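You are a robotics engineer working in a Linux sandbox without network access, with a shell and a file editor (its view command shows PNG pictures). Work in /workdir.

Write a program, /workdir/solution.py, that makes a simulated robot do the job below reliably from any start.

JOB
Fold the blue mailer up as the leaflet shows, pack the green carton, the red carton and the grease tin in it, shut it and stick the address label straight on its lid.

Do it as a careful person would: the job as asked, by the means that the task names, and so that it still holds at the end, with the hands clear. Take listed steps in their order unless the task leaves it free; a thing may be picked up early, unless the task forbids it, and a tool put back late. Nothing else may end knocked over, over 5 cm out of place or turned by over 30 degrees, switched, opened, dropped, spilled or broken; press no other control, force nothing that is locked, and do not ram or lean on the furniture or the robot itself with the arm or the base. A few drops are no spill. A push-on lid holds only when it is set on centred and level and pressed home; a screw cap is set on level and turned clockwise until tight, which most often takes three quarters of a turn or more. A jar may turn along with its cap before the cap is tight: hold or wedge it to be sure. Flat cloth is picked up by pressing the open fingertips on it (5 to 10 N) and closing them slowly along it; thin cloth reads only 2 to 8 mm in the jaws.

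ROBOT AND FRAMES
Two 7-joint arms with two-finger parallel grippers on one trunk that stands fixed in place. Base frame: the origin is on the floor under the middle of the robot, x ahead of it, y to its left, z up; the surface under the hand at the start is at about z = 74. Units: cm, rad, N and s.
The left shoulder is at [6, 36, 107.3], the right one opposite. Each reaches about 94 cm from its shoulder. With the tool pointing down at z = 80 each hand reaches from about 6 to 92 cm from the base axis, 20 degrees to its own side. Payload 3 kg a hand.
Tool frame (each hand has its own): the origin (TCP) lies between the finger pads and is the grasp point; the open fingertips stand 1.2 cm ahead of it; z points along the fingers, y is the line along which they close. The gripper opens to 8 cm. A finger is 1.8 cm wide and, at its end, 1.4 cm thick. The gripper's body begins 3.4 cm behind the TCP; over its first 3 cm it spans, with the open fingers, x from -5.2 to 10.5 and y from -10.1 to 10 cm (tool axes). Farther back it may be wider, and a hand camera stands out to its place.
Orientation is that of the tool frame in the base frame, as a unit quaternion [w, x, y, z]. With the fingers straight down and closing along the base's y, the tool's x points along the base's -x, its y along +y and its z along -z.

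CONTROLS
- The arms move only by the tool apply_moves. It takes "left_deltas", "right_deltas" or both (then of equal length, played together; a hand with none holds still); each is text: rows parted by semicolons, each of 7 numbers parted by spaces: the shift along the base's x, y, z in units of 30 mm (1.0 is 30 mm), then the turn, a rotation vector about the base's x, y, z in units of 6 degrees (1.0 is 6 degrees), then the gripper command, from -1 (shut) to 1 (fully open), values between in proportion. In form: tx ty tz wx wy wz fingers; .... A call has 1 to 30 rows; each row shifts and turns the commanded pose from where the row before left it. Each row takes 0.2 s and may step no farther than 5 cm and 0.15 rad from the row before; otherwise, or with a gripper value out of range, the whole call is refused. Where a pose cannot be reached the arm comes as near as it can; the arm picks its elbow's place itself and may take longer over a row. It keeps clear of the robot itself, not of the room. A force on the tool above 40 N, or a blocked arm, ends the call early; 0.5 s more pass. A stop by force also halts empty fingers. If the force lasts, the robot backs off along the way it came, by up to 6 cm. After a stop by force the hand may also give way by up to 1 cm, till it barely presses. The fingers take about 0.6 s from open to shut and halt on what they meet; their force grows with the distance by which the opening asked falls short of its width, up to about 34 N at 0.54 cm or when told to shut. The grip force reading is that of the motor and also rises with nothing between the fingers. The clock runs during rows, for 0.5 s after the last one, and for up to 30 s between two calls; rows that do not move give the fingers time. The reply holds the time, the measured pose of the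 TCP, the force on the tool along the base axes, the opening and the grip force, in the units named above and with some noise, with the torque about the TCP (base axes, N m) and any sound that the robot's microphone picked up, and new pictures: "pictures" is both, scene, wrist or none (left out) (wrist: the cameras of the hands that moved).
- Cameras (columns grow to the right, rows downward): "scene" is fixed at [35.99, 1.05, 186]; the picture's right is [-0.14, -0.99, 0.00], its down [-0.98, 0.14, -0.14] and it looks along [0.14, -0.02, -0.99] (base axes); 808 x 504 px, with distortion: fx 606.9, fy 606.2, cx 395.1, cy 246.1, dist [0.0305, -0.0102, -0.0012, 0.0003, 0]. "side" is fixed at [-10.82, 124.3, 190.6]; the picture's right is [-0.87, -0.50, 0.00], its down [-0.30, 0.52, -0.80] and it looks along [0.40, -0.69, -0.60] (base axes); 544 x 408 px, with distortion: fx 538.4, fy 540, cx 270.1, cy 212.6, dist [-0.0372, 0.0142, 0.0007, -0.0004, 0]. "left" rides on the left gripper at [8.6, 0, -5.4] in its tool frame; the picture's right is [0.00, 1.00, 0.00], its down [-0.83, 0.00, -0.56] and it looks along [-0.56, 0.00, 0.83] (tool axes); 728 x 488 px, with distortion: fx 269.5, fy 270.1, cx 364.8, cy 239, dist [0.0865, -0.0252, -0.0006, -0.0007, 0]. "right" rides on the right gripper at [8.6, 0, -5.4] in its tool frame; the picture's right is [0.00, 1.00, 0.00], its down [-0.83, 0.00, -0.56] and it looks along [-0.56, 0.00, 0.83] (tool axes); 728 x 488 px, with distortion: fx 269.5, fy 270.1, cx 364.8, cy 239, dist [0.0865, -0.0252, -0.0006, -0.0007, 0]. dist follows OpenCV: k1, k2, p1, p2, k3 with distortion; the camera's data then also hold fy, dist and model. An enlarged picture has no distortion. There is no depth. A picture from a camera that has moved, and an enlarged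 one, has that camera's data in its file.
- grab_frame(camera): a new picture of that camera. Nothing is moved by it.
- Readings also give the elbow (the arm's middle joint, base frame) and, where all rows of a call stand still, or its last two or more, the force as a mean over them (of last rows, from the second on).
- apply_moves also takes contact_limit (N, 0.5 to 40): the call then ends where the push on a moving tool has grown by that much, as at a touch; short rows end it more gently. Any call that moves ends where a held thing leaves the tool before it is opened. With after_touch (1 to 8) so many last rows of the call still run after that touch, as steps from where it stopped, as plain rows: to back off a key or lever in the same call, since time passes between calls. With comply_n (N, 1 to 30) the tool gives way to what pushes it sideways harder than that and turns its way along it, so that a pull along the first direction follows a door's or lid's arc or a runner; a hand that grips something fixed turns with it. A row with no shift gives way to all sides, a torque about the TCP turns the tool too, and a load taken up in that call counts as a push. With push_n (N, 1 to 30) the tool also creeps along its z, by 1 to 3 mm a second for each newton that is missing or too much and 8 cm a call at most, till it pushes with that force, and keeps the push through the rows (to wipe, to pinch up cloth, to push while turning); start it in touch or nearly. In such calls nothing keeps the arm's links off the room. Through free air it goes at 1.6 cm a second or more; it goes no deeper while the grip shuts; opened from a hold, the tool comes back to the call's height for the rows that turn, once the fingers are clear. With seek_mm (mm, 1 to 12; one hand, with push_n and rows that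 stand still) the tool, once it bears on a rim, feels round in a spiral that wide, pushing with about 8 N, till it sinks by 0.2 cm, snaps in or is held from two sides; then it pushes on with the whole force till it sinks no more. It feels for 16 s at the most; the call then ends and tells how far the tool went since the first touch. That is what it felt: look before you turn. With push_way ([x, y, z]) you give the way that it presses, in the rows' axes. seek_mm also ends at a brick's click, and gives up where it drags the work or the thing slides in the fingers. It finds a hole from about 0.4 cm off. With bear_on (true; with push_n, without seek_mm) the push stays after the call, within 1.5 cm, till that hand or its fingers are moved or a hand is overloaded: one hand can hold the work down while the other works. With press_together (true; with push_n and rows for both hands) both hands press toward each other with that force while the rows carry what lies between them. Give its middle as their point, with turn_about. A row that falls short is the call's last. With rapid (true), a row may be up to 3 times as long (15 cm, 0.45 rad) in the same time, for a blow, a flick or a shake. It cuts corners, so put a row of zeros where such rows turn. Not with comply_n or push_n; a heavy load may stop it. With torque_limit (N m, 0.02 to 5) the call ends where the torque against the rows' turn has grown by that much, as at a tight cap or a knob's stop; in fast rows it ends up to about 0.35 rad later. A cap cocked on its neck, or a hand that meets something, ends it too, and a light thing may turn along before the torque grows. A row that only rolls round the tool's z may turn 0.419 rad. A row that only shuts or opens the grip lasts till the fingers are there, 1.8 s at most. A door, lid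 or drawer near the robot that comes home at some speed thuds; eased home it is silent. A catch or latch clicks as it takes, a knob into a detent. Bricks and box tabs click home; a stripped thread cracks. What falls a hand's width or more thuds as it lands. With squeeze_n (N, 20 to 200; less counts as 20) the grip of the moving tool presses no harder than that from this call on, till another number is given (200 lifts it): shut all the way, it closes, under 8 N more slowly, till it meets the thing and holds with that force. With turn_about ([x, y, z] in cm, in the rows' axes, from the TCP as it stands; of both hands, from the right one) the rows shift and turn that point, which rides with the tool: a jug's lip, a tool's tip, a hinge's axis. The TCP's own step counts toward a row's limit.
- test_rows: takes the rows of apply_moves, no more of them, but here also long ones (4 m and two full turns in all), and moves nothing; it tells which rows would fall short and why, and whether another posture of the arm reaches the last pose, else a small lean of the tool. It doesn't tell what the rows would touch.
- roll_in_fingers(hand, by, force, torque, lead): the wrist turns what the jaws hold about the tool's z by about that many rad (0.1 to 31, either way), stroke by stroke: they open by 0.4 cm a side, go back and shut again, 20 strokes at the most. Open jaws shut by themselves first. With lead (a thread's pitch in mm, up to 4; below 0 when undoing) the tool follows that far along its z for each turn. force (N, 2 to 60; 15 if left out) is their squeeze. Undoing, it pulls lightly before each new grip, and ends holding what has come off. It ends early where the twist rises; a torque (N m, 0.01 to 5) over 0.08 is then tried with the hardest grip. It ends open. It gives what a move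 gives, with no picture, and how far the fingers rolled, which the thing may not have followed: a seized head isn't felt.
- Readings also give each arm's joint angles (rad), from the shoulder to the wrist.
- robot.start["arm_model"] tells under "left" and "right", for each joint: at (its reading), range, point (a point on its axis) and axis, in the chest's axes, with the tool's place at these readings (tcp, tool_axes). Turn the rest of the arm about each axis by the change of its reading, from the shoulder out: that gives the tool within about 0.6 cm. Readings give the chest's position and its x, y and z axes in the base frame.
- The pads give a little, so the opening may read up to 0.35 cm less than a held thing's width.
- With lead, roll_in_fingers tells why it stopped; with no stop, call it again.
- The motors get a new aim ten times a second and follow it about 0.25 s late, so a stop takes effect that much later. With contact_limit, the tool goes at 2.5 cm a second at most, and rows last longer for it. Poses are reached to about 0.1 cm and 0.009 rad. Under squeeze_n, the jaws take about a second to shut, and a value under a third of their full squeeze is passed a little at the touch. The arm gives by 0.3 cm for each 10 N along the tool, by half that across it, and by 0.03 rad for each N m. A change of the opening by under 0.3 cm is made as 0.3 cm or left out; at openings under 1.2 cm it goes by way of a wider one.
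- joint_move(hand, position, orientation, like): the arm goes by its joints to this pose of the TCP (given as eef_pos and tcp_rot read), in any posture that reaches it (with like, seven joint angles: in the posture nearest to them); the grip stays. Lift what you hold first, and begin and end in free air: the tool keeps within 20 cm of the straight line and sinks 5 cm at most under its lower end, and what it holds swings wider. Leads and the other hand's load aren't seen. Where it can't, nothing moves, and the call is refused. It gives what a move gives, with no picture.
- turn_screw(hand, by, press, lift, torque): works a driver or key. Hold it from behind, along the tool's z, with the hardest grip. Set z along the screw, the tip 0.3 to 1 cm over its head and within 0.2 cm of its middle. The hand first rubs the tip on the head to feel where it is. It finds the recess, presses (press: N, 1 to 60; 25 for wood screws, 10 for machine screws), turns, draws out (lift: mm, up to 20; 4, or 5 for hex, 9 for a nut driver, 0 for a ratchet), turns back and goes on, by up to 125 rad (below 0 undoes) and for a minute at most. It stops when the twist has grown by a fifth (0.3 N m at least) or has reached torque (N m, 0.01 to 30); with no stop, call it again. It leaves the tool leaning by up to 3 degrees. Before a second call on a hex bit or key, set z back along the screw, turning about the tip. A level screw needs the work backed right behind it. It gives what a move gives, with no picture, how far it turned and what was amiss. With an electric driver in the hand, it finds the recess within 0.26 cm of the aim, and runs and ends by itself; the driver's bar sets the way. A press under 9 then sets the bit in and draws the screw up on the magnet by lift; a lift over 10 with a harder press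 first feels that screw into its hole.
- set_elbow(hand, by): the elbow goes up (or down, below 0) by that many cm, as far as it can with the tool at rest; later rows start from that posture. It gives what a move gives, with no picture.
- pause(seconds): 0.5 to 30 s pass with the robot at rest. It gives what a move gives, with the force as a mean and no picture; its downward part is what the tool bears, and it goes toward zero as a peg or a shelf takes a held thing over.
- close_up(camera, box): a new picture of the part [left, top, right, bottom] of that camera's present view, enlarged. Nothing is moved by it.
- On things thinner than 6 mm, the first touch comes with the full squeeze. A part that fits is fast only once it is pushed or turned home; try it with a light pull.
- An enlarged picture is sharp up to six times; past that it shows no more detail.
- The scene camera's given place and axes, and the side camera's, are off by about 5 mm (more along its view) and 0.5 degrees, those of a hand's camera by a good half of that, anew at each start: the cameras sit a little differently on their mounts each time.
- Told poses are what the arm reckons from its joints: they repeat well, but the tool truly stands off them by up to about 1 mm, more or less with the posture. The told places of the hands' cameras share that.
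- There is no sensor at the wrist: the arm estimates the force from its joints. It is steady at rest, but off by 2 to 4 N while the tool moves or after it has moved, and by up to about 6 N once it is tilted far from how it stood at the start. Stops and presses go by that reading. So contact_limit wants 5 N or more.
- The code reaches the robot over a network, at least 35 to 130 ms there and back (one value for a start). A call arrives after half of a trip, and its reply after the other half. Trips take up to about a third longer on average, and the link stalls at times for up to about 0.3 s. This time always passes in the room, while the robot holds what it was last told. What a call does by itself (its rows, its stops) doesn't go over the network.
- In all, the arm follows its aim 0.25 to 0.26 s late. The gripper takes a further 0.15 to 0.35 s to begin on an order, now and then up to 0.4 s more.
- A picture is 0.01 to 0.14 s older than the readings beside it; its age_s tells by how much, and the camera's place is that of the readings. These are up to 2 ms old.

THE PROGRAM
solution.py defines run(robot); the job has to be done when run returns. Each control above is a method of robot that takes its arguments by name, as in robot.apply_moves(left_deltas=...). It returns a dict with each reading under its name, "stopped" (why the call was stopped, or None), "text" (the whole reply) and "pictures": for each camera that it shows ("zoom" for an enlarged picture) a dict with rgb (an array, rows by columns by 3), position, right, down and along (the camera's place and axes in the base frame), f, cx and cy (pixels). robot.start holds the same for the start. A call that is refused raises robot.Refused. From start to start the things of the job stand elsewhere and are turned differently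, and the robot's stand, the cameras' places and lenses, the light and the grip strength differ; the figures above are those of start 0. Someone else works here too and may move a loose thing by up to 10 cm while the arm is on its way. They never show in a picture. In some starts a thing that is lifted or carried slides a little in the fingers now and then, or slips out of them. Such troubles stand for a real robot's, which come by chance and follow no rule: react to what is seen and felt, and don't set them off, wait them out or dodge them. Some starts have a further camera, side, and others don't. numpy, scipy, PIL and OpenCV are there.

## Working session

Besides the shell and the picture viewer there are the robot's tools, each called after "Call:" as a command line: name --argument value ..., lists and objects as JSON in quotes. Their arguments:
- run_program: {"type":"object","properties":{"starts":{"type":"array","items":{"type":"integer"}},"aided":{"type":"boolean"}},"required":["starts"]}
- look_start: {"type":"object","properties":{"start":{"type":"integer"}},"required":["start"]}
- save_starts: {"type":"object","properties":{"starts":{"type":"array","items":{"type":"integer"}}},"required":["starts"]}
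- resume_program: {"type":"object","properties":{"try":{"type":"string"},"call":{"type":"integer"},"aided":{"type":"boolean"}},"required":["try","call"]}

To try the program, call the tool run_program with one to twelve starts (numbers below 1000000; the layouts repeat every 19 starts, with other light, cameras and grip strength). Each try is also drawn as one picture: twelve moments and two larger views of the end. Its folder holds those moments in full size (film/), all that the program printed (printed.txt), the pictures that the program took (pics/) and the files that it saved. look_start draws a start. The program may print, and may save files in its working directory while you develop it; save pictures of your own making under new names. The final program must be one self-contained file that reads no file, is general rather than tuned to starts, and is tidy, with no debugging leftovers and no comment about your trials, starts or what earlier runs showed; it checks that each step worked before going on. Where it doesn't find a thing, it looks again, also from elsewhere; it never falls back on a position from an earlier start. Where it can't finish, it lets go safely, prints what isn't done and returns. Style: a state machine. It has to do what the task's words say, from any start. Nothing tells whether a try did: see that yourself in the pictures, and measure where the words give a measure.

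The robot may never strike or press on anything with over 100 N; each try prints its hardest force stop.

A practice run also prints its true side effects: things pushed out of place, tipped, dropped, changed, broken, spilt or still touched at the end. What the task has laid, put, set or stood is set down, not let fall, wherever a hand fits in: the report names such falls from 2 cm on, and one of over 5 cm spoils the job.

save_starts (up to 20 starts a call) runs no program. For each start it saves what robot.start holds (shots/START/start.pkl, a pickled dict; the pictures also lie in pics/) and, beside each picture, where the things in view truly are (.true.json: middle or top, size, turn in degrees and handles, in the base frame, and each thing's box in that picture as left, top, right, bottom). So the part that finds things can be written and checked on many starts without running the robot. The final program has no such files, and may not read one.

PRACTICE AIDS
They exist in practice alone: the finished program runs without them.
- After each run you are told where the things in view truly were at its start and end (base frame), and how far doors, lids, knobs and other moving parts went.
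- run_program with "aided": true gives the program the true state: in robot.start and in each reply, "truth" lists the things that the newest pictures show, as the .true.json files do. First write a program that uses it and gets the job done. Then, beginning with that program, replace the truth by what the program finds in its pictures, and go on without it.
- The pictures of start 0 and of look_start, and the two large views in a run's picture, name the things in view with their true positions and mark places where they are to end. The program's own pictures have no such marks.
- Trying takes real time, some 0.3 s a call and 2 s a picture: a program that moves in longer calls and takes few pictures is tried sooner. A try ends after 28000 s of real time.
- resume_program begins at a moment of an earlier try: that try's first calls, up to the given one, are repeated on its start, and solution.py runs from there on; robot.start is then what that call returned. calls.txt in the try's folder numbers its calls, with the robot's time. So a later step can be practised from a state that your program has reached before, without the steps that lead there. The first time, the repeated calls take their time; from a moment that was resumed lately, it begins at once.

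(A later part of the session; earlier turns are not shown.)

```bash
cd /workdir; ls; ls dev dev/f; wc -l solution.py; cmp solution.py dev/final4.py && echo same; cat dev/mk.sh
```

```text
__pycache__
dev
pics
runs
shots
solution.py
start0
v
dev:
b.sh
base.py
benches.pkl
c1.py
c2.py
c3.py
c4.py
c5.py
c_lab.py
c_lab2.py
c_lab3.py
d1.py
d2.py
e1.py
e10.py
e11.py
e12.py
e13.py
e14.py
e15.py
e16.py
e17.py
e18.py
e19.py
e2.py
e20.py
e21.py
e22.py
e23.py
e24.py
e25.py
e26.py
e27.py
e28.py
e29.py
e3.py
e30.py
e31.py
e32.py
e33.py
e34.py
e35.py
e36.py
e37.py
e38.py
e39.py
e4.py
e40.py
e5.py
e6.py
e7.py
e8.py
e9.py
ed.py
ev.sh
f
f_ctx10
f_ctx11
f_ctx14a
f_ctx14b
f_ctx17
fake.py
fallback1.py
final2.py
final3.py
final4.py
flip.pkl
geo.py
geo1.py
hyp_green.pkl
hyp_red.pkl
k1.py
k10.py
k2.py
k3.py
k4.py
k5.py
k6.py
k7.py
k8.py
k9.py
kin.py
last.sh
lay.py
layouts.py
lg.sh
lh.sh
lib.py
looks.py
mk.sh
mont.py
old_30_eyes.py
p1.py
p2.py
p3.py
p4.py
p5.py
p6.py
plan.py
res.py
set_address.pkl
set_grease.pkl
set_green.pkl
set_red.pkl
st.py
t1.py
t10.py
t11.py
t12.py
t13.py
t14.py
t15.py
t16.py
t17.py
t18.py
t19.py
t2.py
t20.py
t21.py
t22.py
t23.py
t24.py
t25.py
t26.py
t27.py
t28.py
t29.py
t3.py
t30.py
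t4.py
t40.py
t41.py
t42.py
t5.py
t6.py
t7.py
t8.py
t9.py
tinset.py
vis.py

dev/f:
00_head.py
10_arms.py
20_card.py
30_sight.py
32_eyes.py
34_eyes.py
40_bench.py
50_moves.py
60_job.py
90_dev.py
91_truth.py
92_res.py
93_drop.py
x1.py
x2.py
x3.py
2019 solution.py
same
#!/bin/bash
cd /workdir/dev/f; cat [0-6]*.py "$@" > /workdir/solution.py; python3 -m py_compile /workdir/solution.py
```

```bash
cd /workdir; cat dev/f/60_job.py
```

```text
# ---------------------------------------------------------------- the job

SWING = (((7, 118, 4), (12, 118, 9), (18, 118, 15), (26, 118, 23)),      # lid, tuck flap, the hand's tilt
         ((35, 117, 28), (43, 116, 24), (50, 115, 19), (58, 114, 14)),
         ((63, 113, 10), (68, 111, 6), (72, 109, 3)))
SHUT = {'lid': 91.0, 'tuck': 88.5}
LABEL_IN_JAWS = (0.012, 0.3)                    # the least and the most opening

# Where a state that was cut short is taken up again.
RESUME = {'back_wall': 'square_up', 'smooth_label': 'take_label', 'inspect': 'take_label'}
PATIENCE = 15           # how often a state may be entered with no part of the job getting done

# For each of the goods: its place on the floor, how far off its middle and how deep it is gripped.
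Slot = namedtuple('Slot', 'u v off_centre depth')
SLOTS = {'green carton': Slot(2.9, 0.65, 0.95, 0.85),
         'red carton': Slot(-2.9, 0.65, 0.95, 0.85),
         'grease tin': Slot(0.0, -0.3, 0.0, 1.2)}

Stuck = namedtuple('Stuck', 'x y z turn')


def locked(end):
    """The folds of a finished end of the mailer."""
    return {end + ' outer': 89.6, end + ' top': 92.5, end + ' inner': 87.0,
            end + ' front ear': 89.5, end + ' back ear': 89.5, 'front': 89.5, 'back': 89.5}


class Job:
    """The state machine. A state checks whether its step is done, does it if not, and names the next state."""

    def __init__(self, robot):
        self.arms = Arms(robot)
        self.eyes = Eyes(self.arms)
        self.mailer = self.bench = self.interrupted = None
        self.folds, self.hoped = dict(FLAT), {}
        self.places = {}                # where each of the goods was last seen or laid
        self.side = -1                  # the end whose wall is next
        self.squeezes = 0               # how often that wall has been pressed home
        self.lean = 0.0                 # of the hand that holds one of the goods or the label
        self.visits = Counter()
        self.to_do = ['fold the mailer', *(f'pack the {name}' for name in SLOTS), 'shut the lid', 'stick the label']

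    def run(self):
        state = 'survey'
        while state != 'done' and self.visits[state] < PATIENCE:
            self.visits[state] += 1
            try:
                state = getattr(self, state)()
            except Trouble as trouble:
                print(f'{state}: {trouble}')
                self.visits[state] += 2 * isinstance(trouble, Blocked)
                if state != 'recover':
                    self.interrupted = RESUME.get(state, state)
                state = 'recover'

    # -------- moving and looking

    def go(self, frame, work=None, aid=None, **options):
        paths = {}
        for hand, path in ((frame.work, work), (frame.aid, aid)):
            if path is not None:
                paths[hand] = [frame.place(pose) for pose in ([path] if isinstance(path, Pose) else path)]
        self.arms.move(paths, **options)

    def expect(self, *loose, **hoped):
        """Notes which folds the step may change, and the angles that it works toward."""
        self.hoped = dict(hoped, **{name: self.folds[name] for name in loose})

    def look(self, *free):
        """Measures the mailer's place and the named folds anew, with the hands where they are."""
        self.mailer, self.folds = self.eyes.find_mailer(self.mailer, [self.folds], free, parked=False)

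    def stand_back(self, in_doubt=False):
        """Parks the hands and sees what the step has done."""
        self.arms.park()
        guesses = [dict(self.folds, **self.hoped)] + [self.folds] * in_doubt
        self.mailer, self.folds = self.eyes.find_mailer(self.mailer, guesses, tuple(self.hoped), parked=True)
        self.folds['floor'] *= self.folds['floor'] > 6

    def approach(self, side, work=None, aid=None):
        """Brings the hands to their hovers, makes sure that the mailer is still there, and gives its frame."""
        before = self.mailer
        self.go(before.facing(side), work, aid, **FAST)
        self.look()
        if self.mailer.offset_from(before) > 1.0:
            raise Trouble('the mailer has been moved')
        return self.mailer.facing(side)

    def is_at_mailer(self, point):
        return (np.abs(self.mailer.from_base(point)[:2]) < (9, HALF_DEPTH)).all()

    def tick_off(self, part):
        if part in self.to_do:
            self.to_do.remove(part)
            self.visits.clear()

    # -------- holding the mailer by its front wall

    def hold_card(self, hand, name='mailer'):
        self.arms.confirm_hold(hand, name, 0.12, 0.8)

    def take_front_wall(self, side, u, lean):
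        grip, floor = wall_grip(self.folds['front'], u, lean), self.folds['floor']
        frame = self.approach(side, aid=self.round_the_lid(grip) + [tipped(grip.shifted(0, -1, 9, jaws=4), floor)])
        self.go(frame, aid=[tipped(pose, floor) for pose in (
            grip.shifted(0, -0.4, 3, jaws=4), grip.shifted(0, -0.4, jaws=4, rows=3), grip.using(4), grip.using(0, 5))])
        self.hold_card(frame.aid)
        return frame, grip

    def leave_front_wall(self, frame, grip):
        self.go(frame, aid=grip.using(3.5))
        clear = grip.shifted(*(-3 * grip.R[:, 2]), jaws=3.5, rows=3)
        self.go(frame, aid=[clear.shifted(0, -0.5), grip.shifted(-2, -2, 9, jaws=3.5)] + self.round_the_lid(grip))

    def round_the_lid(self, grip):
        return [grip.shifted(-10, -5, 15, jaws=4)] if self.folds['back'] > 60 else []

    def anchor(self, side):
        """Takes the front wall of the finished box, coming in front of the wings; also gives the way back."""
        grip = wall_grip(89.5, -5, 0, 4.8)
        way = [grip.shifted(*shift, jaws=3.4) for shift in ((-12, -7, 15), (0, -5, 7), (0, -0.5, 4.4))]
        frame = self.approach(side, aid=way[:2])
        self.go(frame, aid=[way[2], grip.shifted(dv=-0.5, jaws=3.4, rows=4), grip.using(3.4, 2), grip.using(0, 5)])
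        self.hold_card(frame.aid)
        return frame, grip, [grip.using(3.4, 4)] + [grip.shifted(*shift, jaws=3.4) for shift in (
            (0, -0.8, 0), (0, -0.8, 4.4), (0, -7, 6), (-12, -7, 15))]

    def carry(self, frame, grip, goal, lift):
        """Takes the mailer by its front wall to the goal, its back edge trailing on the table."""
        self.go(frame, aid=grip.shifted(dz=lift, rows=4))
        self.folds['floor'] = 0.0
        try:
            self.go(goal, aid=grip.shifted(dz=lift), step=2, turn=3.4)
        finally:
            self.mailer = frame_held(self.arms.pose(frame.aid), frame.place(grip), frame)
        if self.arms.touch_down(goal.aid, goal.place(grip)) > 0.15:          # the wall has slid in the jaws
            loose = goal.take(self.arms.aim[goal.aid]).using(1.6, 4)
            self.go(goal, aid=[loose, grip.using(1.6, 3), grip.using(0, 5)])
            self.hold_card(goal.aid)
        else:
            self.go(goal, aid=grip)

    # -------- states: the front and back walls

    def survey(self):
        self.mailer, self.bench = self.eyes.survey()
        self.places = dict.fromkeys(SLOTS, self.bench.board.frame.to_base(rise(BOARD_TOP + GOOD_HEIGHT)))
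        return 'front_wall'

    def near_side(self):
        return 1 if self.mailer.yaw < -90 else -1

    def overhang_lacking(self):
        corner = self.mailer.facing(self.near_side()).to_base((6.5, -HALF_DEPTH - WALL, 0))
        return corner[0] - self.bench.edge + 3.2

    def overhang(self):
        """Pushes the blank by its side flaps till the front wall stands out over the table's edge."""
        need = self.overhang_lacking()
        if need < 0.8:
            return 'front_wall'
        self.expect()
        touches = [tips_at((16.6, 7.95, 0.17), tool(0, -18), 0), tips_at((-16.6, 7.95, 0), tool(180), 0)]
        frame = self.approach(1, *[touch.shifted(dz=10) for touch in touches])
        du, dv = self.bench.push_for(frame, need)
        self.go(frame, *[ease_down(touch, 0.15) for touch in touches])
        ways = []
        for hand, touch in zip((frame.work, frame.aid), touches):
            level = frame.from_base(self.arms.pose(hand).p)[2] + 0.07
            start = touch.shifted(0, 0, level - touch.p[2], rows=2)
            end = start.shifted(du, dv - 0.7)
            ways.append([start, start.shifted(dv=-0.7), end.using(0, int(need / 0.35) + 3),
                         end.shifted(0, 0.6, 0.3), end.shifted(0, 0.6, 10)])
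        self.go(frame, *ways)
        self.mailer = Frame(*frame.to_base((du, dv, 0))[:2], frame.yaw)
        self.stand_back()
        return 'overhang'

    def front_wall(self):
        """One hand pins the floor while the other gets under the front wall and folds it over."""
        if self.folds['front'] > 78:
            return 'square_up'
        if self.folds['front'] < 25 and self.overhang_lacking() >= 0.8:
            return 'overhang'
        self.expect(front=87.0, **{end + ' front ear': -12.0 for end in END.values()})
        hover, down, up = hold_down(-2.5, 1.9, 90, 22)
        fold, back = front_wall_path(self.folds['front'])
        frame = self.approach(self.near_side(), tips_at((6.5, -15.5, 9), tool(-90, 12), 0), hover)
        self.go(frame, aid=down)
        self.go(frame, fold)
        self.arms.wait(15)
        self.go(frame, back)
        self.go(frame, [tips_at((15, -3.5, 10), tool(-80), 0), tips_at((21, 1, 17), tool(-45), 0)], up)
        self.stand_back()
        return 'front_wall'

    def square_up(self):
        """Sets the blank square, where the back wall can be worked on."""
        if self.folds['back'] > 62 and not self.folds['floor']:
            return 'side_wall'
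        goal = self.bench.place_for('back wall', self.near_side())
        if self.mailer.offset_from(goal) < 2.0 + self.folds['floor'] / 10:
            return 'back_wall'
        self.expect('floor', 'back', 'front')
        frame, grip = self.take_front_wall(goal.side, -3, 0)
        self.carry(frame, grip, goal, 3.5)
        self.leave_front_wall(goal, grip)
        self.stand_back()
        return 'square_up'

    def back_wall(self):
        """Starts the back crease by swinging the floor up, then folds the wall over by the lid."""
        self.expect('lid', 'front', floor=0.0, back=78.0)
        frame, grip = self.take_front_wall(1, -6.5, 20)
        if self.folds['back'] < 38:
            self.start_back_crease(frame, grip)
        back = self.folds['back']
        self.go(frame, aid=floor_raised(grip, [angle for angle in (45, 35, 25, 15, 5) if angle < self.folds['floor']]
                                        + [0]))
        self.folds['floor'] = 0.0
        self.go(frame, [tips_at((9, 26, 24), tool(0, 18), 0), behind_tuck(back - 9, 5, gap=1),
                        behind_tuck(back - 3, 5, 3)])
        self.leave_front_wall(frame, grip)
        hover, down, up = hold_down(-20.5, 0, 180, 10, depth=0.6)
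        self.go(frame, aid=[hover] + down)
        self.go(frame, [behind_tuck(angle, np.interp(angle, (42, 90), (5, 3.6)))
                        for angle in (50, 60, 70, 85, 95, 105, 115, 125, 132, 137) if angle > back])
        self.arms.wait(15)
        self.go(frame, [behind_tuck(angle) for angle in (125, 110, 95, 80, 70, 62)]
                + [tips_at((7, 17, 28), tool(0, 18), 0)])
        self.go(frame, tips_at((24, 10, 28), tool(0), 0), up)
        self.stand_back()
        return 'square_up'

    def start_back_crease(self, frame, grip):
        other = frame.facing(-1)
        hover, down, up = hold_down(-7.5, 9.3, 90, 22, 8, jaws=0)
        self.go(other, aid=hover, **FAST)
        self.go(other, aid=down)
        self.go(frame, aid=floor_raised(grip, [angle for angle in (5, 12, 20, 30, 40, 50, 60, 70, 77, 83)
                                               if angle > self.folds['floor']]))
        self.folds.update(floor=44.0, back=45.0)
        self.arms.wait(10)
        self.go(frame, aid=floor_raised(grip, (72, 60, 50, 44)))
        self.go(other, aid=up + [tips_at((-20, 18, 25), tool(180), 0)])

    # -------- states: the side walls

    def side_wall(self):
        """Folds the ears of one end in, and rolls its side wall over them till the tabs click home."""
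        end, first = END[self.side], self.side < 0
        outer, roll_in = self.folds[end + ' outer'], self.folds[end + ' top'] + self.folds[end + ' inner']
        if outer > 76 and (self.arms.clicks >= 2 or self.squeezes >= 2 and roll_in > 150):
            self.folds.update(locked(end))
            self.side, self.squeezes, self.arms.clicks = -self.side, 0, 0
            return 'side_wall' if first else 'centre'
        self.expect('lid', **locked(end))
        goal = self.bench.place_for(end + ' wall', self.side)
        frame, grip = self.take_front_wall(self.side, -5.5, 15 if first else 21)
        self.carry(frame, grip, goal, 1.5)
        self.look(*['back'] * first)
        frame = self.mailer.facing(self.side)
        grip = frame.take(goal.place(grip))
        onward = [on_inner_wall(90, angle, 15, 4.7, 7) for angle in (69, 80)] + [astride_side(11.6, 5.6, 15, 7)]
        if outer < 30:
            self.fold_ears(frame)
            self.get_under_side(frame, grip)
            self.go(frame, side_rolled(32, 14))
        elif roll_in < 80 and outer < 76:                       # it has sprung back half way
            start = on_inner_wall(outer - 25, roll_in, 25, 4.8)
            self.go(frame, [start.shifted(2, 0, 10), start] + side_rolled(outer - 10, roll_in))
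        else:
            onward = side_embraced(outer)
        if first:
            self.leave_front_wall(frame, grip)
            self.prop_back_wall(frame)
        self.go(frame, onward)
        self.lock_side(frame)
        if first:
            self.go(frame, aid=tips_at((-20, 8, 21), tool(180), 0))
        else:
            self.leave_front_wall(frame, grip)
        self.stand_back()
        return 'side_wall'

    def fold_ears(self, frame):
        back_ear, front_ear = (f'{END[frame.side]} {name}' for name in ('back ear', 'front ear'))
        back = self.folds['back']
        if self.folds[back_ear] < 68:
            start, last = on_back_ear(0, back, 3, gap=1.2), on_back_ear(72, back)
            self.go(frame, [start.shifted(7, 0, 12, rows=1), start.shifted(4, 0, 2, rows=1), start])
            self.go(frame, [on_back_ear(ear, back) for ear in (0, 20, 35, 50, 65, 90, 110, 125, 140, 146)])
            self.folds[back_ear] = 81.0
            self.arms.wait(5)
            self.go(frame, [on_back_ear(110, back), on_back_ear(90, back), last, last.shifted(1, -4, 8, R=tool(-90))])
        if self.folds[front_ear] < 65:
            start, last = on_front_ear(-12, 3, gap=0.8), on_front_ear(65)
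            self.go(frame, [start.shifted(dz=7, rows=1), start]
                    + [on_front_ear(ear) for ear in (-12, 0, 20, 40, 60, 80, 100, 120, 140)])
            self.folds[front_ear] = 78.0
            self.arms.wait(5)
            self.go(frame, [on_front_ear(110), on_front_ear(85), last, last.shifted(1, 0, 12)])
        self.look(*['back'] * (frame.side < 0), back_ear, front_ear)
< truncated lines 304-393 >
        self.arms.move({'left': [on_top(good).shifted(-4, 0, 14)]}, **FAST)
        good = self.eyes.find(GOODS[name], good.spot(), ['left'])
        stood = bool(good and good.stands())
        if stood:
            way = rot_z(good.yaw)[:, 1]
            way *= np.sign(way @ (self.mailer.origin - good.top)) * (1 if inside else -1)
            self.arms.move({'left': [on_top(good).shifted(dz=7), on_top(good).shifted(dz=2.2)]})
            stood = self.arms.touch_down('left', on_top(good), 0.1, 5) > 0.01
            end = self.arms.aim['left'].shifted(*(0.55 * good.height * way), rows=10)
            self.arms.move({'left': [end, end.shifted(dz=3), end.shifted(-4, 0, 14)]})
        self.stand_back()
        return stood

    def hover_over(self, name, good):
        """Comes down over the thing till it is twice seen in the same place, and gives the pose to grip it in."""
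        slot, yaw = SLOTS[name], -20.0
        for height in (14, 6, 6, 6, 6, None):
            top = vec(*good.top[:2], self.bench.height_at(good.top) + GOOD_HEIGHT)
            if name == 'grease tin':                            # leaning away, the hand reaches nearer
                self.lean = np.interp(top[0], (27, 42), (18, 0))
                R = tool(0, self.lean)
            else:
                self.lean, yaw = 0.0, wrap(good.yaw, np.clip(yaw - 90, -130, -95), 180)
                R = rot_z(yaw) @ DOWN
            pose = tips_at(top - rise(slot.depth) + R[:, 0] * slot.off_centre, R, 6.2)
            if height is None:
                break
            if height == 6 and np.linalg.norm((pose.shifted(dz=6).p - self.arms.aim['left'].p)) < 0.6:
                return pose
            self.arms.move({'left': [pose.shifted(dz=height)]}, **FAST)
            good = self.eyes.find(GOODS[name], top, ['left'])
            if not good or good.stands() or self.is_at_mailer(good.top):
                break
            self.places[name] = good.top
        raise Trouble(f'the {name} does not stay in sight and in place')

    def place(self):
        """Lays the cartons side by side on the floor, and the tin on them."""
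        if 'left' not in self.arms.held:
            return 'pick'
        name = self.arms.held['left'].name
        slot = SLOTS[name]
        low = tips_at((-slot.u, slot.v - slot.off_centre, 2.6 + 2.5 * sin(self.lean)), tool(-90, self.lean), 4.3)
        try:
            frame = self.approach(-1, [low.shifted(22 + slot.u, -7, 7.4), low.shifted(16 + slot.u, -1.5, 7.4),
                                       low.shifted(dz=7.4)])
            self.go(frame, [low.shifted(dz=7.4), low.shifted(dz=4.5)])
        finally:                                                # from here on it is sought under the hand
            self.places[name] = vec(*self.arms.tips('left')[:2], TABLE + 2.2)
        self.arms.touch_down('left', frame.place(low), 0.3, 10)
        self.go(frame, frame.take(self.arms.aim['left']).using(5.6, 4))
        self.go(frame, [low.shifted(dz=4.5, jaws=5.6, rows=4), low.shifted(dz=6.4, jaws=5.6),
                        low.shifted(0, -6, 11, jaws=5.6), low.shifted(20 + slot.u, -9, 14, jaws=5.6)])
        self.stand_back()
        return 'pick'

    # -------- states: the lid

    def wing(self):
        """Folds a wing of the lid so far that it springs back to just inside the side wall."""
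        side = next((side for side in (1, -1) if self.folds[END[side] + ' wing'] < 86), None)
        if not side:
            return 'crease_tuck'
        if self.move_box(self.bench.place_for('packing', 1), 6):
            return 'wing'
        name = END[side] + ' wing'
        self.expect('lid', **{name: 93.0})
        frame, _, leave = self.anchor(side)
        now = self.folds[name] - 8 * (self.folds[name] > 20)
        start, last = on_wing(now, 3, gap=1), on_wing(80)
        self.go(frame, [start.shifted(7, 0, 8, rows=1), start.shifted(4, 0, 2, rows=1), start], step=4)
        self.go(frame, [on_wing(angle) for angle in (0, 10, 20, 30, 45, 60, 75, 90, 105, 120, 140, 150, 160)
                        if angle >= now - 5])
        self.arms.wait(8)
        self.go(frame, [on_wing(135), on_wing(110), last, last.shifted(4, -2, 8, R=tool(-90))])
        self.go(frame, aid=leave)
        self.stand_back()
        return 'wing'

    def crease_tuck(self):
        """Starts the tuck flap's crease in the jaws, so that the flap leans forward."""
        self.expect('lid', 'tuck')
        frame, _, leave = self.anchor(-1)
        now = self.folds['tuck'] * (self.folds['tuck'] > 10)
        self.go(frame, [tips_at((16, 3, 29), tool(-30), 4), tuck_pinch(now, 4, 1, off=5), tuck_pinch(now, 4, 3),
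                        tuck_pinch(now, 0, 5)])
        self.hold_card(frame.work, 'tuck flap')
        self.go(frame, [tuck_pinch(angle) for angle in (8, 16, 24, 32, 40, 50) if angle > min(now, 45)])
        self.expect('lid', tuck=25.0)
        self.arms.wait(3)
        self.go(frame, [tuck_pinch(40), tuck_pinch(28), tuck_pinch(25, 4, 4), tuck_pinch(25, 4, 2, off=4)])
        self.go(frame, aid=leave)
        self.stand_back()
        return 'shut'

    def shut(self):
        """Folds the tuck flap down against the lid and, holding both so, swings the lid shut."""
        lid, tuck = self.folds['lid'], self.folds['tuck']
        if lid > 82:
            self.folds.update(SHUT)
            self.tick_off('shut the lid')
            return 'take_label'
        self.expect(**SHUT)
        astride = lid < 62
        if lid < 18:
            self.fold_tuck()
        elif astride:
            self.take_ridge(lid, tuck)
        else:
            self.approach(-1, on_lid(lid, 6.5).shifted(dz=6))
        for legs in SWING:
            legs = [leg for leg in legs if leg[0] > self.folds['lid'] + 2]
            if legs and astride:
                self.look()
                self.go(self.mailer.facing(-1), [astride_ridge(*leg) for leg in legs])
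                self.folds.update(lid=legs[-1][0] - 6.0, tuck=legs[-1][1] + 4.0)
        self.look()
        frame, start = self.mailer.facing(-1), self.folds['lid'] + 7
        self.go(frame, [on_lid(start, 5.5), on_lid(start + 1, 6.5)])
        self.folds.update(lid=start - 6, tuck=178 - start)
        self.look()
        frame = self.mailer.facing(-1)
        self.go(frame, [on_lid(lid, 6.5) for lid in (80, 85, 91, 97) if lid > start])
        self.arms.wait(12)
        self.go(frame, [on_lid(91, 6.5), on_lid(84, 6.5), on_lid(84, 6.5).shifted(dz=8)])
        self.stand_back()
        return 'shut'

    def fold_tuck(self):
        """One finger bears the tuck flap down while the other backs the upright lid."""
        frame = self.approach(-1, [on_tuck_edge(25, 1, above=9).shifted(du=10), on_tuck_edge(25, 1, above=5)])
        self.go(frame, [on_tuck_edge(25, 2, above=1), on_tuck_edge(25, 3, above=0.2)]
                + [on_tuck_edge(tuck) for tuck in (30, 38, 46, 58, 70, 82)])
        self.go(frame, [astride_ridge(4, tuck, 0, slack) for tuck, slack in ((100, 0.8), (110, 0.5), (118, 0.1))])
        self.folds.update(lid=3.0, tuck=118.0)

    def take_ridge(self, lid, tuck):
        """Gets astride the tuck crease of a lid that has sprung half open."""
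        tilt = 10.0
        first = astride_ridge(lid, tuck, tilt, 0.4, 0.7)
        frame = self.approach(-1, first.shifted(dz=7, jaws=8))
        self.go(frame, [first.shifted(dz=2, jaws=8), first]
                + [astride_ridge(lid + 3, tuck + (116 - tuck) * share, tilt, 0, 0.7 + 0.3 * share)
                   for share in (0.2, 0.4, 0.6, 0.8, 1)])
        self.folds['tuck'] = 116.0

    # -------- states: the label

    def take_label(self):
        """Bends up the end of the label that stands out from its feeder, pinches it and peels the label off."""
        def pinch(v, z, jaws, rows):
            return label_pinch(0, v, z, 58, self.lean, jaws, rows)

        self.expect()
        if self.visits['take_label'] > 1 and self.label_clings():
            return 'stick_label'
        label = self.eyes.seek(LABEL, self.bench.label.top)
        if label and self.is_at_mailer(label.top):
            return 'smooth_label'
        if not label or abs(label.top[2] - TABLE - FEEDER_TOP) > 1:
            raise Trouble('the label is not seen on its feeder')
        # Close to the shoulder the hand has to come in from the side; after a failure it takes the other way.
        self.lean = 35.0 * ((label.top[0] < 43.5) == self.visits['take_label'] % 2)
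        self.go(label_frame(label), tips_at((0, 4, 17), tool(0, -35), 3), **FAST)
        feeder = self.follow_label(label)
        self.go(feeder, [label_pinch(0, 1, 16, 58, self.lean or -35, 3, 1), pinch(-4.6, 11, 4.5, 1)], **FAST)
        self.follow_label(label)
        under = [pinch(-4.8, 8, 5.2, 2), pinch(-4.5, 5.3, 5.2, 2), pinch(-2.55, 5.3, 5.2, 4), pinch(-2.55, 6.5, 5.2, 4)]
        lift = [pinch(-2.55 + 0.4 * t ** 2, 6.5 + 1.6 * t, 5.2 - 3.7 * t, 2) for t in np.arange(1, 7) / 6]
        self.go(feeder, under + lift)
        with suppress(Blocked):                                 # the opening tells whether the pinch has worked
            self.go(feeder, lift[-1].using(0, 5))
        self.arms.confirm_hold('right', 'label', *LABEL_IN_JAWS)
        self.go(feeder, [pinch(-1.4, 11, 0, 6), pinch(2, 16, 0, 8)])
        return 'stick_label'

    def label_clings(self):
        """Shuts the jaws, and so takes hold of the label again if it is glued to a finger."""
        self.arms.move({'right': [self.arms.aim['right'].using(0, 8)]})
        with suppress(Trouble):
            self.arms.confirm_hold('right', 'label', *LABEL_IN_JAWS)
        return 'right' in self.arms.held

    def follow_label(self, before):
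        """The label's frame, if it is still where it was."""
        label = self.eyes.find(LABEL, before.top, ['right'])
        if not label or label_frame(label).offset_from(label_frame(before), 4) > 1.2:
            raise Trouble('the label is not where it was')
        return label_frame(label)

    def stick_label(self):
        """Lays the label's free end on the lid, pins it there and lets go of the other end."""
        if 'right' not in self.arms.held:
            return 'take_label'
        held, pitch = Pinched(self.lean, 0.0, 0.0, 5.0), 35 + 0.43 * self.lean
        shown = label_pinch(LABEL_U, -4, 13.5, pitch, held.lean, 0)
        pin = tips_at((LABEL_U, 3, RIM), tool(105, 25 + 0.29 * held.lean), 2.4, corner=(0.85, 0, TIP))
        frame = self.approach(1, [label_pinch(LABEL_U, -4, 18, 58, held.lean, 0, 1), shown])
        self.go(frame, aid=tips_at((-12, 8, 22), tool(135), 2.4))
        held = self.watch_label(frame, held)
        lay, leave = label_laid(held, pitch)
        self.go(frame, aid=pin.shifted(0, 2, 3))
        frame = self.approach(1, lay[0].shifted(dz=1.3))
        self.go(frame, lay[:2])
        del self.arms.held['right']                             # from here on the glue holds it
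        self.go(frame, lay[2:])
        self.go(frame, aid=[pin.shifted(dz=1, rows=3), pin.shifted(dz=0.2, rows=3), pin.shifted(dz=-0.35, rows=6)])
        self.go(frame, leave)
        self.go(frame, [leave[-1].shifted(0, -3, 5), tips_at((16, -6, 22), tool(0), 1.5)],
                [pin.shifted(dz=1, rows=3), pin.shifted(dz=7)])
        self.stand_back()
        return 'smooth_label'

    def watch_label(self, frame, planned):
        """How the label lies in the right hand, seen from the left one; as it was pinched if it cannot be made out."""
        for v, z, lean in ((5, 14, 27), (6, 16, 20)):
            self.go(frame, aid=tips_at((LABEL_U, v, z), tool(105, lean), 2.4))
            held = self.eyes.find_held_label('right', 'left', planned)
            if held:
                return held
        return planned

    def smooth_label(self):
        """Dabs the label down along its length, and presses the lid home beside it."""
        label = self.label_on_lid()
        dabs = [tips_at((-label.x, label.y + v, RIM), tool(-90), 2.2) for v in (3, 0, -3)]
        frame = self.approach(-1, dabs[0].shifted(dz=7))
        self.go(frame, [dab.shifted(dz=dz, rows=rows) for dab in dabs
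                        for dz, rows in ((2, 2), (0.35, 3), (-0.25, 4), (0.35, 3), (2, 2))])
        touch = tips_at((-label.x, -4.1, RIM), tool(-90), 8)
        frame = self.approach(-1, touch.shifted(dz=9))
        self.go(frame, [touch.shifted(dz=4), touch.shifted(dz=0.4, rows=6), touch.shifted(dz=-1.0, rows=5)])
        self.arms.wait(5)
        self.go(frame, [touch.shifted(dz=0.4, rows=4), touch.shifted(dz=9)])
        self.stand_back()
        return 'inspect'

    def label_on_lid(self):
        """The label's place, turn and height in the mailer's frame."""
        label = self.eyes.seek(LABEL, self.mailer.to_base((LABEL_U, 0, RIM)))
        if not label or not self.is_at_mailer(label.top):
            raise Trouble('the label is not seen on the lid')
        return Stuck(*self.mailer.from_base(label.top), wrap(label.yaw - self.mailer.yaw, -90, 180))

    def inspect(self):
        label = self.label_on_lid()
        if label.z > RIM + 0.35:                                # the lid or the label still stands up
            return 'smooth_label'
        if abs(label.turn) < 6 and abs(label.x) < 5.8 and abs(label.y) < 1.6:
            self.tick_off('stick the label')
        return 'done'

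    # -------- states: when something goes wrong

    def recover(self):
        """Takes the hands away, sees how things stand, and goes back to the step."""
        self.withdraw(keep=(*SLOTS, 'label'))
        if self.mailer:
            self.stand_back(in_doubt=True)
        return self.interrupted

    def withdraw(self, keep=()):
        """Sets down and lets go of all but the things to keep, and backs the hands out to their parks."""
        arms = self.arms
        arms.settle(HANDS)
        for hand, hold in list(arms.held.items()):
            if hold.name not in (*keep, 'tuck flap'):
                with suppress(Trouble):
                    depth = arms.tips(hand)[2] - TABLE - 0.5
                    arms.touch_down(hand, arms.aim[hand].shifted(dz=-depth), max(depth / 30, 0.2))
        ways = {}
        for hand in HANDS:
            here = arms.aim[hand]
            if hand not in arms.held or arms.held[hand].name not in keep:
                here = here.using(min(arms.opening(hand) + 2, 8), 4)
            if self.mailer and arms.tips(hand)[2] < TABLE + 30:
                ways[hand] = way_out(here, self.mailer.facing(1 if hand == 'right' else -1))
        for leg in range(3):
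            try:
                arms.move({hand: [way[leg]] for hand, way in ways.items()}, step=2)
            except Trouble:
                arms.settle(HANDS)
        arms.park()
        arms.settle(HANDS)


def run(robot):
    job = Job(robot)
    try:
        job.run()
    finally:
        if job.to_do:
            with suppress(Trouble):
                job.withdraw()
            print('Not done:', ', '.join(job.to_do))
```

```bash
cd /workdir; sed -n 298,398p dev/f/60_job.py
```

```text
            self.go(frame, [start.shifted(dz=7, rows=1), start]
                    + [on_front_ear(ear) for ear in (-12, 0, 20, 40, 60, 80, 100, 120, 140)])
            self.folds[front_ear] = 78.0
            self.arms.wait(5)
            self.go(frame, [on_front_ear(110), on_front_ear(85), last, last.shifted(1, 0, 12)])
        self.look(*['back'] * (frame.side < 0), back_ear, front_ear)
        if min(self.folds[back_ear], self.folds[front_ear]) < 55:
            raise Trouble('an ear is not folded in')

    def get_under_side(self, frame, grip):
        """Lifts the mailer till a finger gets under the side flap, and sets it down again."""
        def lifted(share, rows=2):
            up = max(share, 0)
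            tilt = rot_x(12 * up * first) @ rot_y(-4 * up)
            return grip.turned(tilt, grip.p).shifted(dz=(7 if first else 4.6) * share, rows=rows)

        first = frame.side < 0
        self.go(frame, under_side(28).shifted(dz=12), [lifted(0.3, 3), lifted(1, 5)])
        self.go(frame, [under_side(26), under_side(23.5, 5)])
        self.go(frame, [under_side(u, 3) for u in (23.3, 22.9, 22.4, 22.0)],
                [lifted(share) for share in (0.6, 0.3, 0.1, -0.02)])

    def prop_back_wall(self, frame):
        start = behind_far_wing(self.folds['back'] - 8, 2, gap=2)
        self.go(frame, aid=[start.shifted(-7, -12, 6), start.shifted(-7, 0, 2), start]
                + [behind_far_wing(back) for back in (70, 80, 88, 90)])

    def lock_side(self, frame):
        """Sinks the jaws astride the wall, shuts them on it and rocks them till both tabs are home."""
        self.go(frame, [astride_side(11, 5.5, 15, 6.2), astride_side(10.5, 5.4, 15, 5.4),
                        astride_side(10.4, 4.5, 12, 5.4), astride_side(10.3, 3.1, 0, 5.4, rows=4)])
        self.go(frame, [astride_side(10.1, 3.2, 0, jaws) for jaws in (4.6, 3.8, 3.0, 2.2)])
        self.go(frame, astride_side(10, 3.2, 0, 0, 1.6))
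        for roll in (3, 5, 7, 9):
            self.go(frame, astride_side(10, 3.2, roll, 0, 1.0))
            if self.arms.opening(frame.work) < 1.0:
                break
        self.go(frame, [astride_side(10, 3.2, -roll, 0, (0.92 + 2.2 * sin(roll)) / cos(roll))
                        for roll in (0, 5, 10, 15)])
        self.squeezes += 1
        self.go(frame, astride_side(10, 3.2, -15, 3.2, 1.5))
        self.go(frame, [tips_at((9.5, 0, 4.5), tool(-90), 4.5, 3), tips_at((10, -1, 9.3), tool(-90), 4.5),
                        tips_at((17, -3, 11), tool(-90), 4.5), tips_at((23, -6, 20), tool(-70), 4.5)])

    # -------- states: packing

    def centre(self):
        self.tick_off('fold the mailer')
        return 'centre' if self.move_box(self.bench.place_for('packing', 1), 2.5) else 'pick'

    def move_box(self, goal, tolerance):
        """Carries the open box to the goal, if it is farther from it than that."""
        if self.mailer.offset_from(goal) < tolerance:
            return False
        self.expect('lid')
        frame, grip, leave = self.anchor(goal.side)
        self.carry(frame, grip, goal, 1.5)
        self.go(goal, aid=leave)
        self.stand_back()
        return True

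    def next_good(self):
        return next((name for name in SLOTS if f'pack the {name}' in self.to_do), None)

    def pick(self):
        """Takes up the next of the goods, unless it lies in the mailer."""
        name = self.next_good()
        if not name:
            return 'wing'
        self.expect('lid')
        good = self.eyes.seek(GOODS[name], self.places[name])
        if good:
            self.places[name] = good.spot()
        inside = self.is_at_mailer(self.places[name])
        if not inside and self.move_box(self.bench.room_for(self.places[name]), 2.5):
            return 'pick'
        if good and good.stands() and self.topple(name, good, inside):
            return 'pick'
        if inside:
            self.tick_off(f'pack the {name}')
            return 'pick'
        if not good:
            raise Trouble(f'the {name} is not seen')
        pose = self.hover_over(name, good)
        self.arms.move({'left': [pose.shifted(dz=6), pose.shifted(dz=2.5)]})
        if self.arms.touch_down('left', pose, 0.4, 10) > 0.5:
            raise Trouble(f'the fingers do not get down beside the {name}')
        self.arms.move({'left': [pose, pose.using(4.3, 5)]})
        self.arms.confirm_hold('left', name, 4.55, 5.3)
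        self.arms.move({'left': [pose.shifted(dz=2, jaws=4.3, rows=3), pose.shifted(dz=9, jaws=4.3)]})
        return 'place'

    def topple(self, name, good, inside):
        """Lays down a carton that has fallen on its edge, by a fingertip on its top; tells if it did stand."""
        def on_top(thing):
            return tips_at((*thing.top[:2], TABLE + thing.height - 0.3), tool(180, 15 * inside), 0)

        self.arms.move({'left': [on_top(good).shifted(-4, 0, 14)]}, **FAST)
        good = self.eyes.find(GOODS[name], good.spot(), ['left'])
        stood = bool(good and good.stands())
        if stood:
```

```bash
cd /workdir; cat dev/f/00_head.py dev/f/10_arms.py
```

```text
"""Folds a roll-end mailer, packs two cartons and a tin in it, shuts it and labels its lid.

Lengths are in cm and angles in degrees. The mailer's own frame has its origin on the table under
the middle of the floor panel, u along the floor's long side, v toward the lid and z up.
"""
import re
from collections import Counter, namedtuple
from contextlib import suppress
from functools import cached_property

import cv2
import numpy as np
from scipy.spatial.transform import Rotation

TABLE = 74.0
HANDS = ('left', 'right')


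class Trouble(Exception):
    """A step did not go as planned."""


class Blocked(Trouble):
    """A hand has run into something."""


class OutOfReach(Trouble):
    """An arm cannot follow its path."""


# ---------------------------------------------------------------- geometry

def vec(*values):
    return np.array(values, float)


def sin(angle):
    return np.sin(np.radians(angle))


def cos(angle):
    return np.cos(np.radians(angle))


def wrap(angle, low=-180.0, span=360.0):
    return (angle - low) % span + low


def rot(vector):
    """The rotation matrix of a rotation vector in degrees."""
    return cv2.Rodrigues(np.radians(vec(*vector)))[0]


def rotvec(R):
    return np.degrees(Rotation.from_matrix(R).as_rotvec())


def rot_x(angle):
    return rot((angle, 0, 0))


def rot_y(angle):
    return rot((0, angle, 0))


def rot_z(angle):
    return rot((0, 0, angle))


def rise(height):
    return vec(0, 0, height)


TIP = 1.28          # how far the fingertips stand ahead of the TCP
FINGER = 1.45       # a finger's thickness


class Pose(namedtuple('Pose', 'p R jaws rows', defaults=(1,))):
    """A waypoint: the TCP's place and axes, the opening, and the least number of rows to get there."""

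    def shifted(self, du=0.0, dv=0.0, dz=0.0, **changes):
        return self._replace(p=self.p + vec(du, dv, dz), **changes)

    def turned(self, Q, about):
        return self._replace(p=vec(*about) + Q @ (self.p - about), R=Q @ self.R)

    def using(self, jaws, rows=1):
        return self._replace(jaws=jaws, rows=rows)


def tool(azimuth, lean=0.0, roll=0.0):
    """Fingers down, with the hand camera toward the azimuth (0 is +u, 90 is +v).

    The hand leans toward its camera by lean, and toward the azimuth plus 90 by roll.
    """
    return rot_z(azimuth) @ rot_x(-roll) @ rot_y(lean) @ np.diag([1.0, -1.0, -1.0])


def leaning(azimuth, outward, forward):
    """Like tool, but leaning toward +u and toward -v."""
    return rot((forward, outward, 0)) @ tool(azimuth)


def tips_at(point, R, jaws, rows=1, corner=(0, 0, TIP)):
    """The pose that puts this corner of the fingers (tool axes) at the point."""
    return Pose(vec(*point) - R @ corner, R, jaws, rows)


class Frame:
    """The frame of a thing on the table.

    With side -1 it is mirrored in u and the hands swap parts, so one routine serves both ends of
    the mailer: the hand named work is on the side of +u, the hand named aid on the other.
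    """

    def __init__(self, x, y, yaw, side=1):
        self.x, self.y, self.yaw, self.side = x, y, yaw, side
        self.origin = vec(x, y, TABLE)
        self.R = rot_z(yaw) @ np.diag([side, 1, 1])
        self.aid, self.work = HANDS[::side]

    def facing(self, side):
        return Frame(self.x, self.y, self.yaw, side)

    def to_base(self, points):
        return self.origin + np.asarray(points, float) @ self.R.T

    def from_base(self, points):
        return (np.asarray(points, float) - self.origin) @ self.R

    def place(self, pose):
        return pose._replace(p=self.to_base(pose.p), R=self.R @ pose.R @ np.diag([1, self.side, 1]))

    def take(self, pose):
        """The reverse of place."""
        return pose._replace(p=self.from_base(pose.p), R=self.R.T @ pose.R @ np.diag([1, self.side, 1]))

    def offset_from(self, other, radius=10.0):
        """About how far a point at that radius has gone between the two frames."""
        turn = np.radians(abs(wrap(self.yaw - other.yaw)))
        return np.hypot(self.x - other.x, self.y - other.y) + radius * turn


# ---------------------------------------------------------------- the arms

DOWN = tool(180)
PARK = {'left': Pose(vec(58, 38, 108), tool(90, 22), None),
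        'right': Pose(vec(58, -38, 108), tool(-90, 22), None)}
PARK_JOINTS = (-0.1, -0.05, -0.05, 2.12, 0.4, 1.17, -1.9)
MID_YAW = {'left': -75.0, 'right': 75.0}        # the middle of each wrist's range
FAST = dict(step=4.5, turn=8.0)


def split_turn(R, hand):
    """An orientation as a lean (two numbers) and a yaw inside the wrist's range."""
    axis = np.cross(rise(-1), R[:, 2])
    size = np.linalg.norm(axis)
    lean = axis / max(size, 1e-9) * np.degrees(np.arctan2(size, -R[2, 2]))
    Q = rot(-lean) @ R @ DOWN.T
    return vec(lean[0], lean[1], wrap(np.degrees(np.arctan2(Q[1, 0], Q[0, 0])), MID_YAW[hand] - 180))


def join_turn(parts):
    return rot((parts[0], parts[1], 0)) @ rot_z(parts[2]) @ DOWN


Hold = namedtuple('Hold', 'name least')         # what a hand holds, and the opening below which it is gone


class Arms:
    """Plays paths of waypoints (base frame), keeps the newest readings and watches what the hands hold."""

    def __init__(self, robot):
        self.robot = robot
        self.now = dict(robot.start)
        self.aim = {hand: self.pose(hand) for hand in HANDS}
        self.held = {}
        self.clicks = 0

    def call(self, control, **args):
        try:
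            reply = getattr(self.robot, control)(**args)
        except self.robot.Refused as refusal:
            raise Trouble(f'{control} was refused: {refusal}') from None
        self.now.update(reply)
        self.clicks += sum(line.count('click') for line in re.findall(r'heard:.*', reply['text']))
        for hand, hold in list(self.held.items()):
            if self.is_empty(hand, hold.least):
                del self.held[hand]
                raise Trouble(f'the {hold.name} has slipped out of the {hand} hand')
        return reply

    def is_empty(self, hand, least):
        """Whether the jaws read less than that, and still do so once the hand has come to rest."""
        if self.opening(hand) < least:
            self.now.update(self.robot.pause(seconds=0.5))
        return self.opening(hand) < least

    def confirm_hold(self, hand, name, least, most):
        """Checks by the opening that the jaws have shut on the thing; it is watched till they open."""
        if self.is_empty(hand, least) or self.opening(hand) > most:
            raise Trouble(f'the {name} is not in the {hand} hand')
        self.held[hand] = Hold(name, least)

    def pose(self, hand):
        w, x, y, z = self.now[hand + '_tcp_rot']
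        return Pose(vec(*self.now[hand + '_eef_pos']), Rotation.from_quat([x, y, z, w]).as_matrix(),
                    self.opening(hand))

    def tips(self, hand):
        pose = self.pose(hand)
        return pose.p + pose.R[:, 2] * TIP

    def opening(self, hand):
        return self.now[hand + '_opening']

    def force(self, hand):
        return vec(*self.now[hand + '_force'])

    def wait(self, seconds):
        self.call('pause', seconds=seconds)

    def move(self, paths, step=3.0, turn=6.9):
        """Plays the hands' paths together, waypoint by waypoint; raises Trouble if they are held up."""
        hitches = 0
        while any(paths.values()):
            rows = self.interpolate(paths, step, turn)
            reply = self.play({hand: poses[:30] for hand, poses in rows.items()})
            stop, done = reply['stopped'] or '', 30
            short = re.search(r'\(row (\d+): [^;]*; short by ([\d.]+) cm', reply['text'])
            slid = re.search(r'row (\d+).*left the tool', stop)
            if stop or short or not all(self.on_aim(hand) for hand in rows):
                hitches += 1
                self.settle(rows)
                if slid:                                        # only a flap slid off a finger
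                    done = int(slid.group(1))
                elif short and not stop and float(short.group(2)) < 3:      # skirt what is out of reach
                    done = int(short.group(1))
                elif stop:
                    raise Blocked(stop)
                elif short:
                    raise OutOfReach('a hand cannot reach its aim')
                else:
                    done = min(30, max(map(len, rows.values())) - 1)
                if hitches > 8:
                    raise OutOfReach('a hand does not get to its aim')
            paths = {hand: poses[done:] for hand, poses in rows.items()}

    def touch_down(self, hand, pose, step=0.15, limit=7.0):
        """Goes straight toward the pose till the hand, or what it holds, bears on something; gives what is left."""
        rows = self.interpolate({hand: [pose]}, step, 3.0)
        if self.play({hand: rows[hand][:30]}, contact_limit=limit)['stopped']:
            self.settle([hand])
        return np.linalg.norm(self.aim[hand].p - pose.p)

    def play(self, rows, **limits):
        return self.call('apply_moves', **limits, **{
            hand + '_deltas': ';'.join(self.row(hand, pose) for pose in poses) for hand, poses in rows.items()})

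    def settle(self, hands):
        """After a stop the robot goes on from where the hands are."""
        for hand in hands:
            self.aim[hand] = self.pose(hand)._replace(jaws=self.aim[hand].jaws)

    def on_aim(self, hand):
        miss = np.linalg.norm(self.pose(hand).p - self.aim[hand].p)
        return miss < 0.45 + 0.035 * np.linalg.norm(self.force(hand))

    def interpolate(self, paths, step, turn):
        rows = {hand: [self.aim[hand]] for hand in paths}
        for index in range(max(map(len, paths.values()))):
            legs, count = {}, 1
            for hand, path in paths.items():
                start, goal = rows[hand][-1], path[min(index, len(path) - 1)]
                first = split_turn(start.R, hand)
                change = split_turn(goal.R, hand) - first
                swing = 20 * max(np.linalg.norm(rotvec(join_turn(first + change * (t + 0.05))
                                                       @ join_turn(first + change * t).T))
                                 for t in (0, 0.5, 0.95))
                count = max(count, np.linalg.norm(goal.p - start.p) / step, swing / turn,
                            goal.rows if index < len(path) else 1)
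                legs[hand] = start, goal, first, change
            count = int(np.ceil(count - 0.01))
            for hand, (start, goal, first, change) in legs.items():
                jaws = start.jaws if goal.jaws is None else goal.jaws
                rows[hand] += [Pose(start.p + (goal.p - start.p) * t, join_turn(first + change * t), jaws)
                               for t in np.arange(1, count + 1) / count]
        return {hand: poses[1:] for hand, poses in rows.items()}

    def row(self, hand, pose):
        last = self.aim[hand]
        if pose.jaws > last.jaws + 0.1:
            self.held.pop(hand, None)
        shift, turn = np.round(pose.p - last.p, 2), np.round(rotvec(pose.R @ last.R.T), 2)
        self.aim[hand] = Pose(last.p + shift, rot(turn) @ last.R, pose.jaws)
        fingers = np.clip(pose.jaws / 4 - 1, -1, 1)
        return ' '.join(f'{number:.5f}' for number in (*shift / 3, *turn / 6, fingers))

    def park(self):
        """Takes the hands up beside the work, their cameras on it and their elbows high."""
        with suppress(OutOfReach):
            self.move({hand: [PARK[hand]] for hand in HANDS}, **FAST)
        for hand in HANDS:
            if np.abs(vec(*self.now[hand + '_joint angles']) - PARK_JOINTS)[[1, 3, 4, 6]].max() > 0.07:
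                self.straighten(hand)

    def straighten(self, hand):
        x, y, z, w = Rotation.from_matrix(PARK[hand].R).as_quat()
        self.call('joint_move', hand=hand, position=PARK[hand].p.tolist(), orientation=[w, x, y, z],
                  like=list(PARK_JOINTS))
        self.settle([hand])
```

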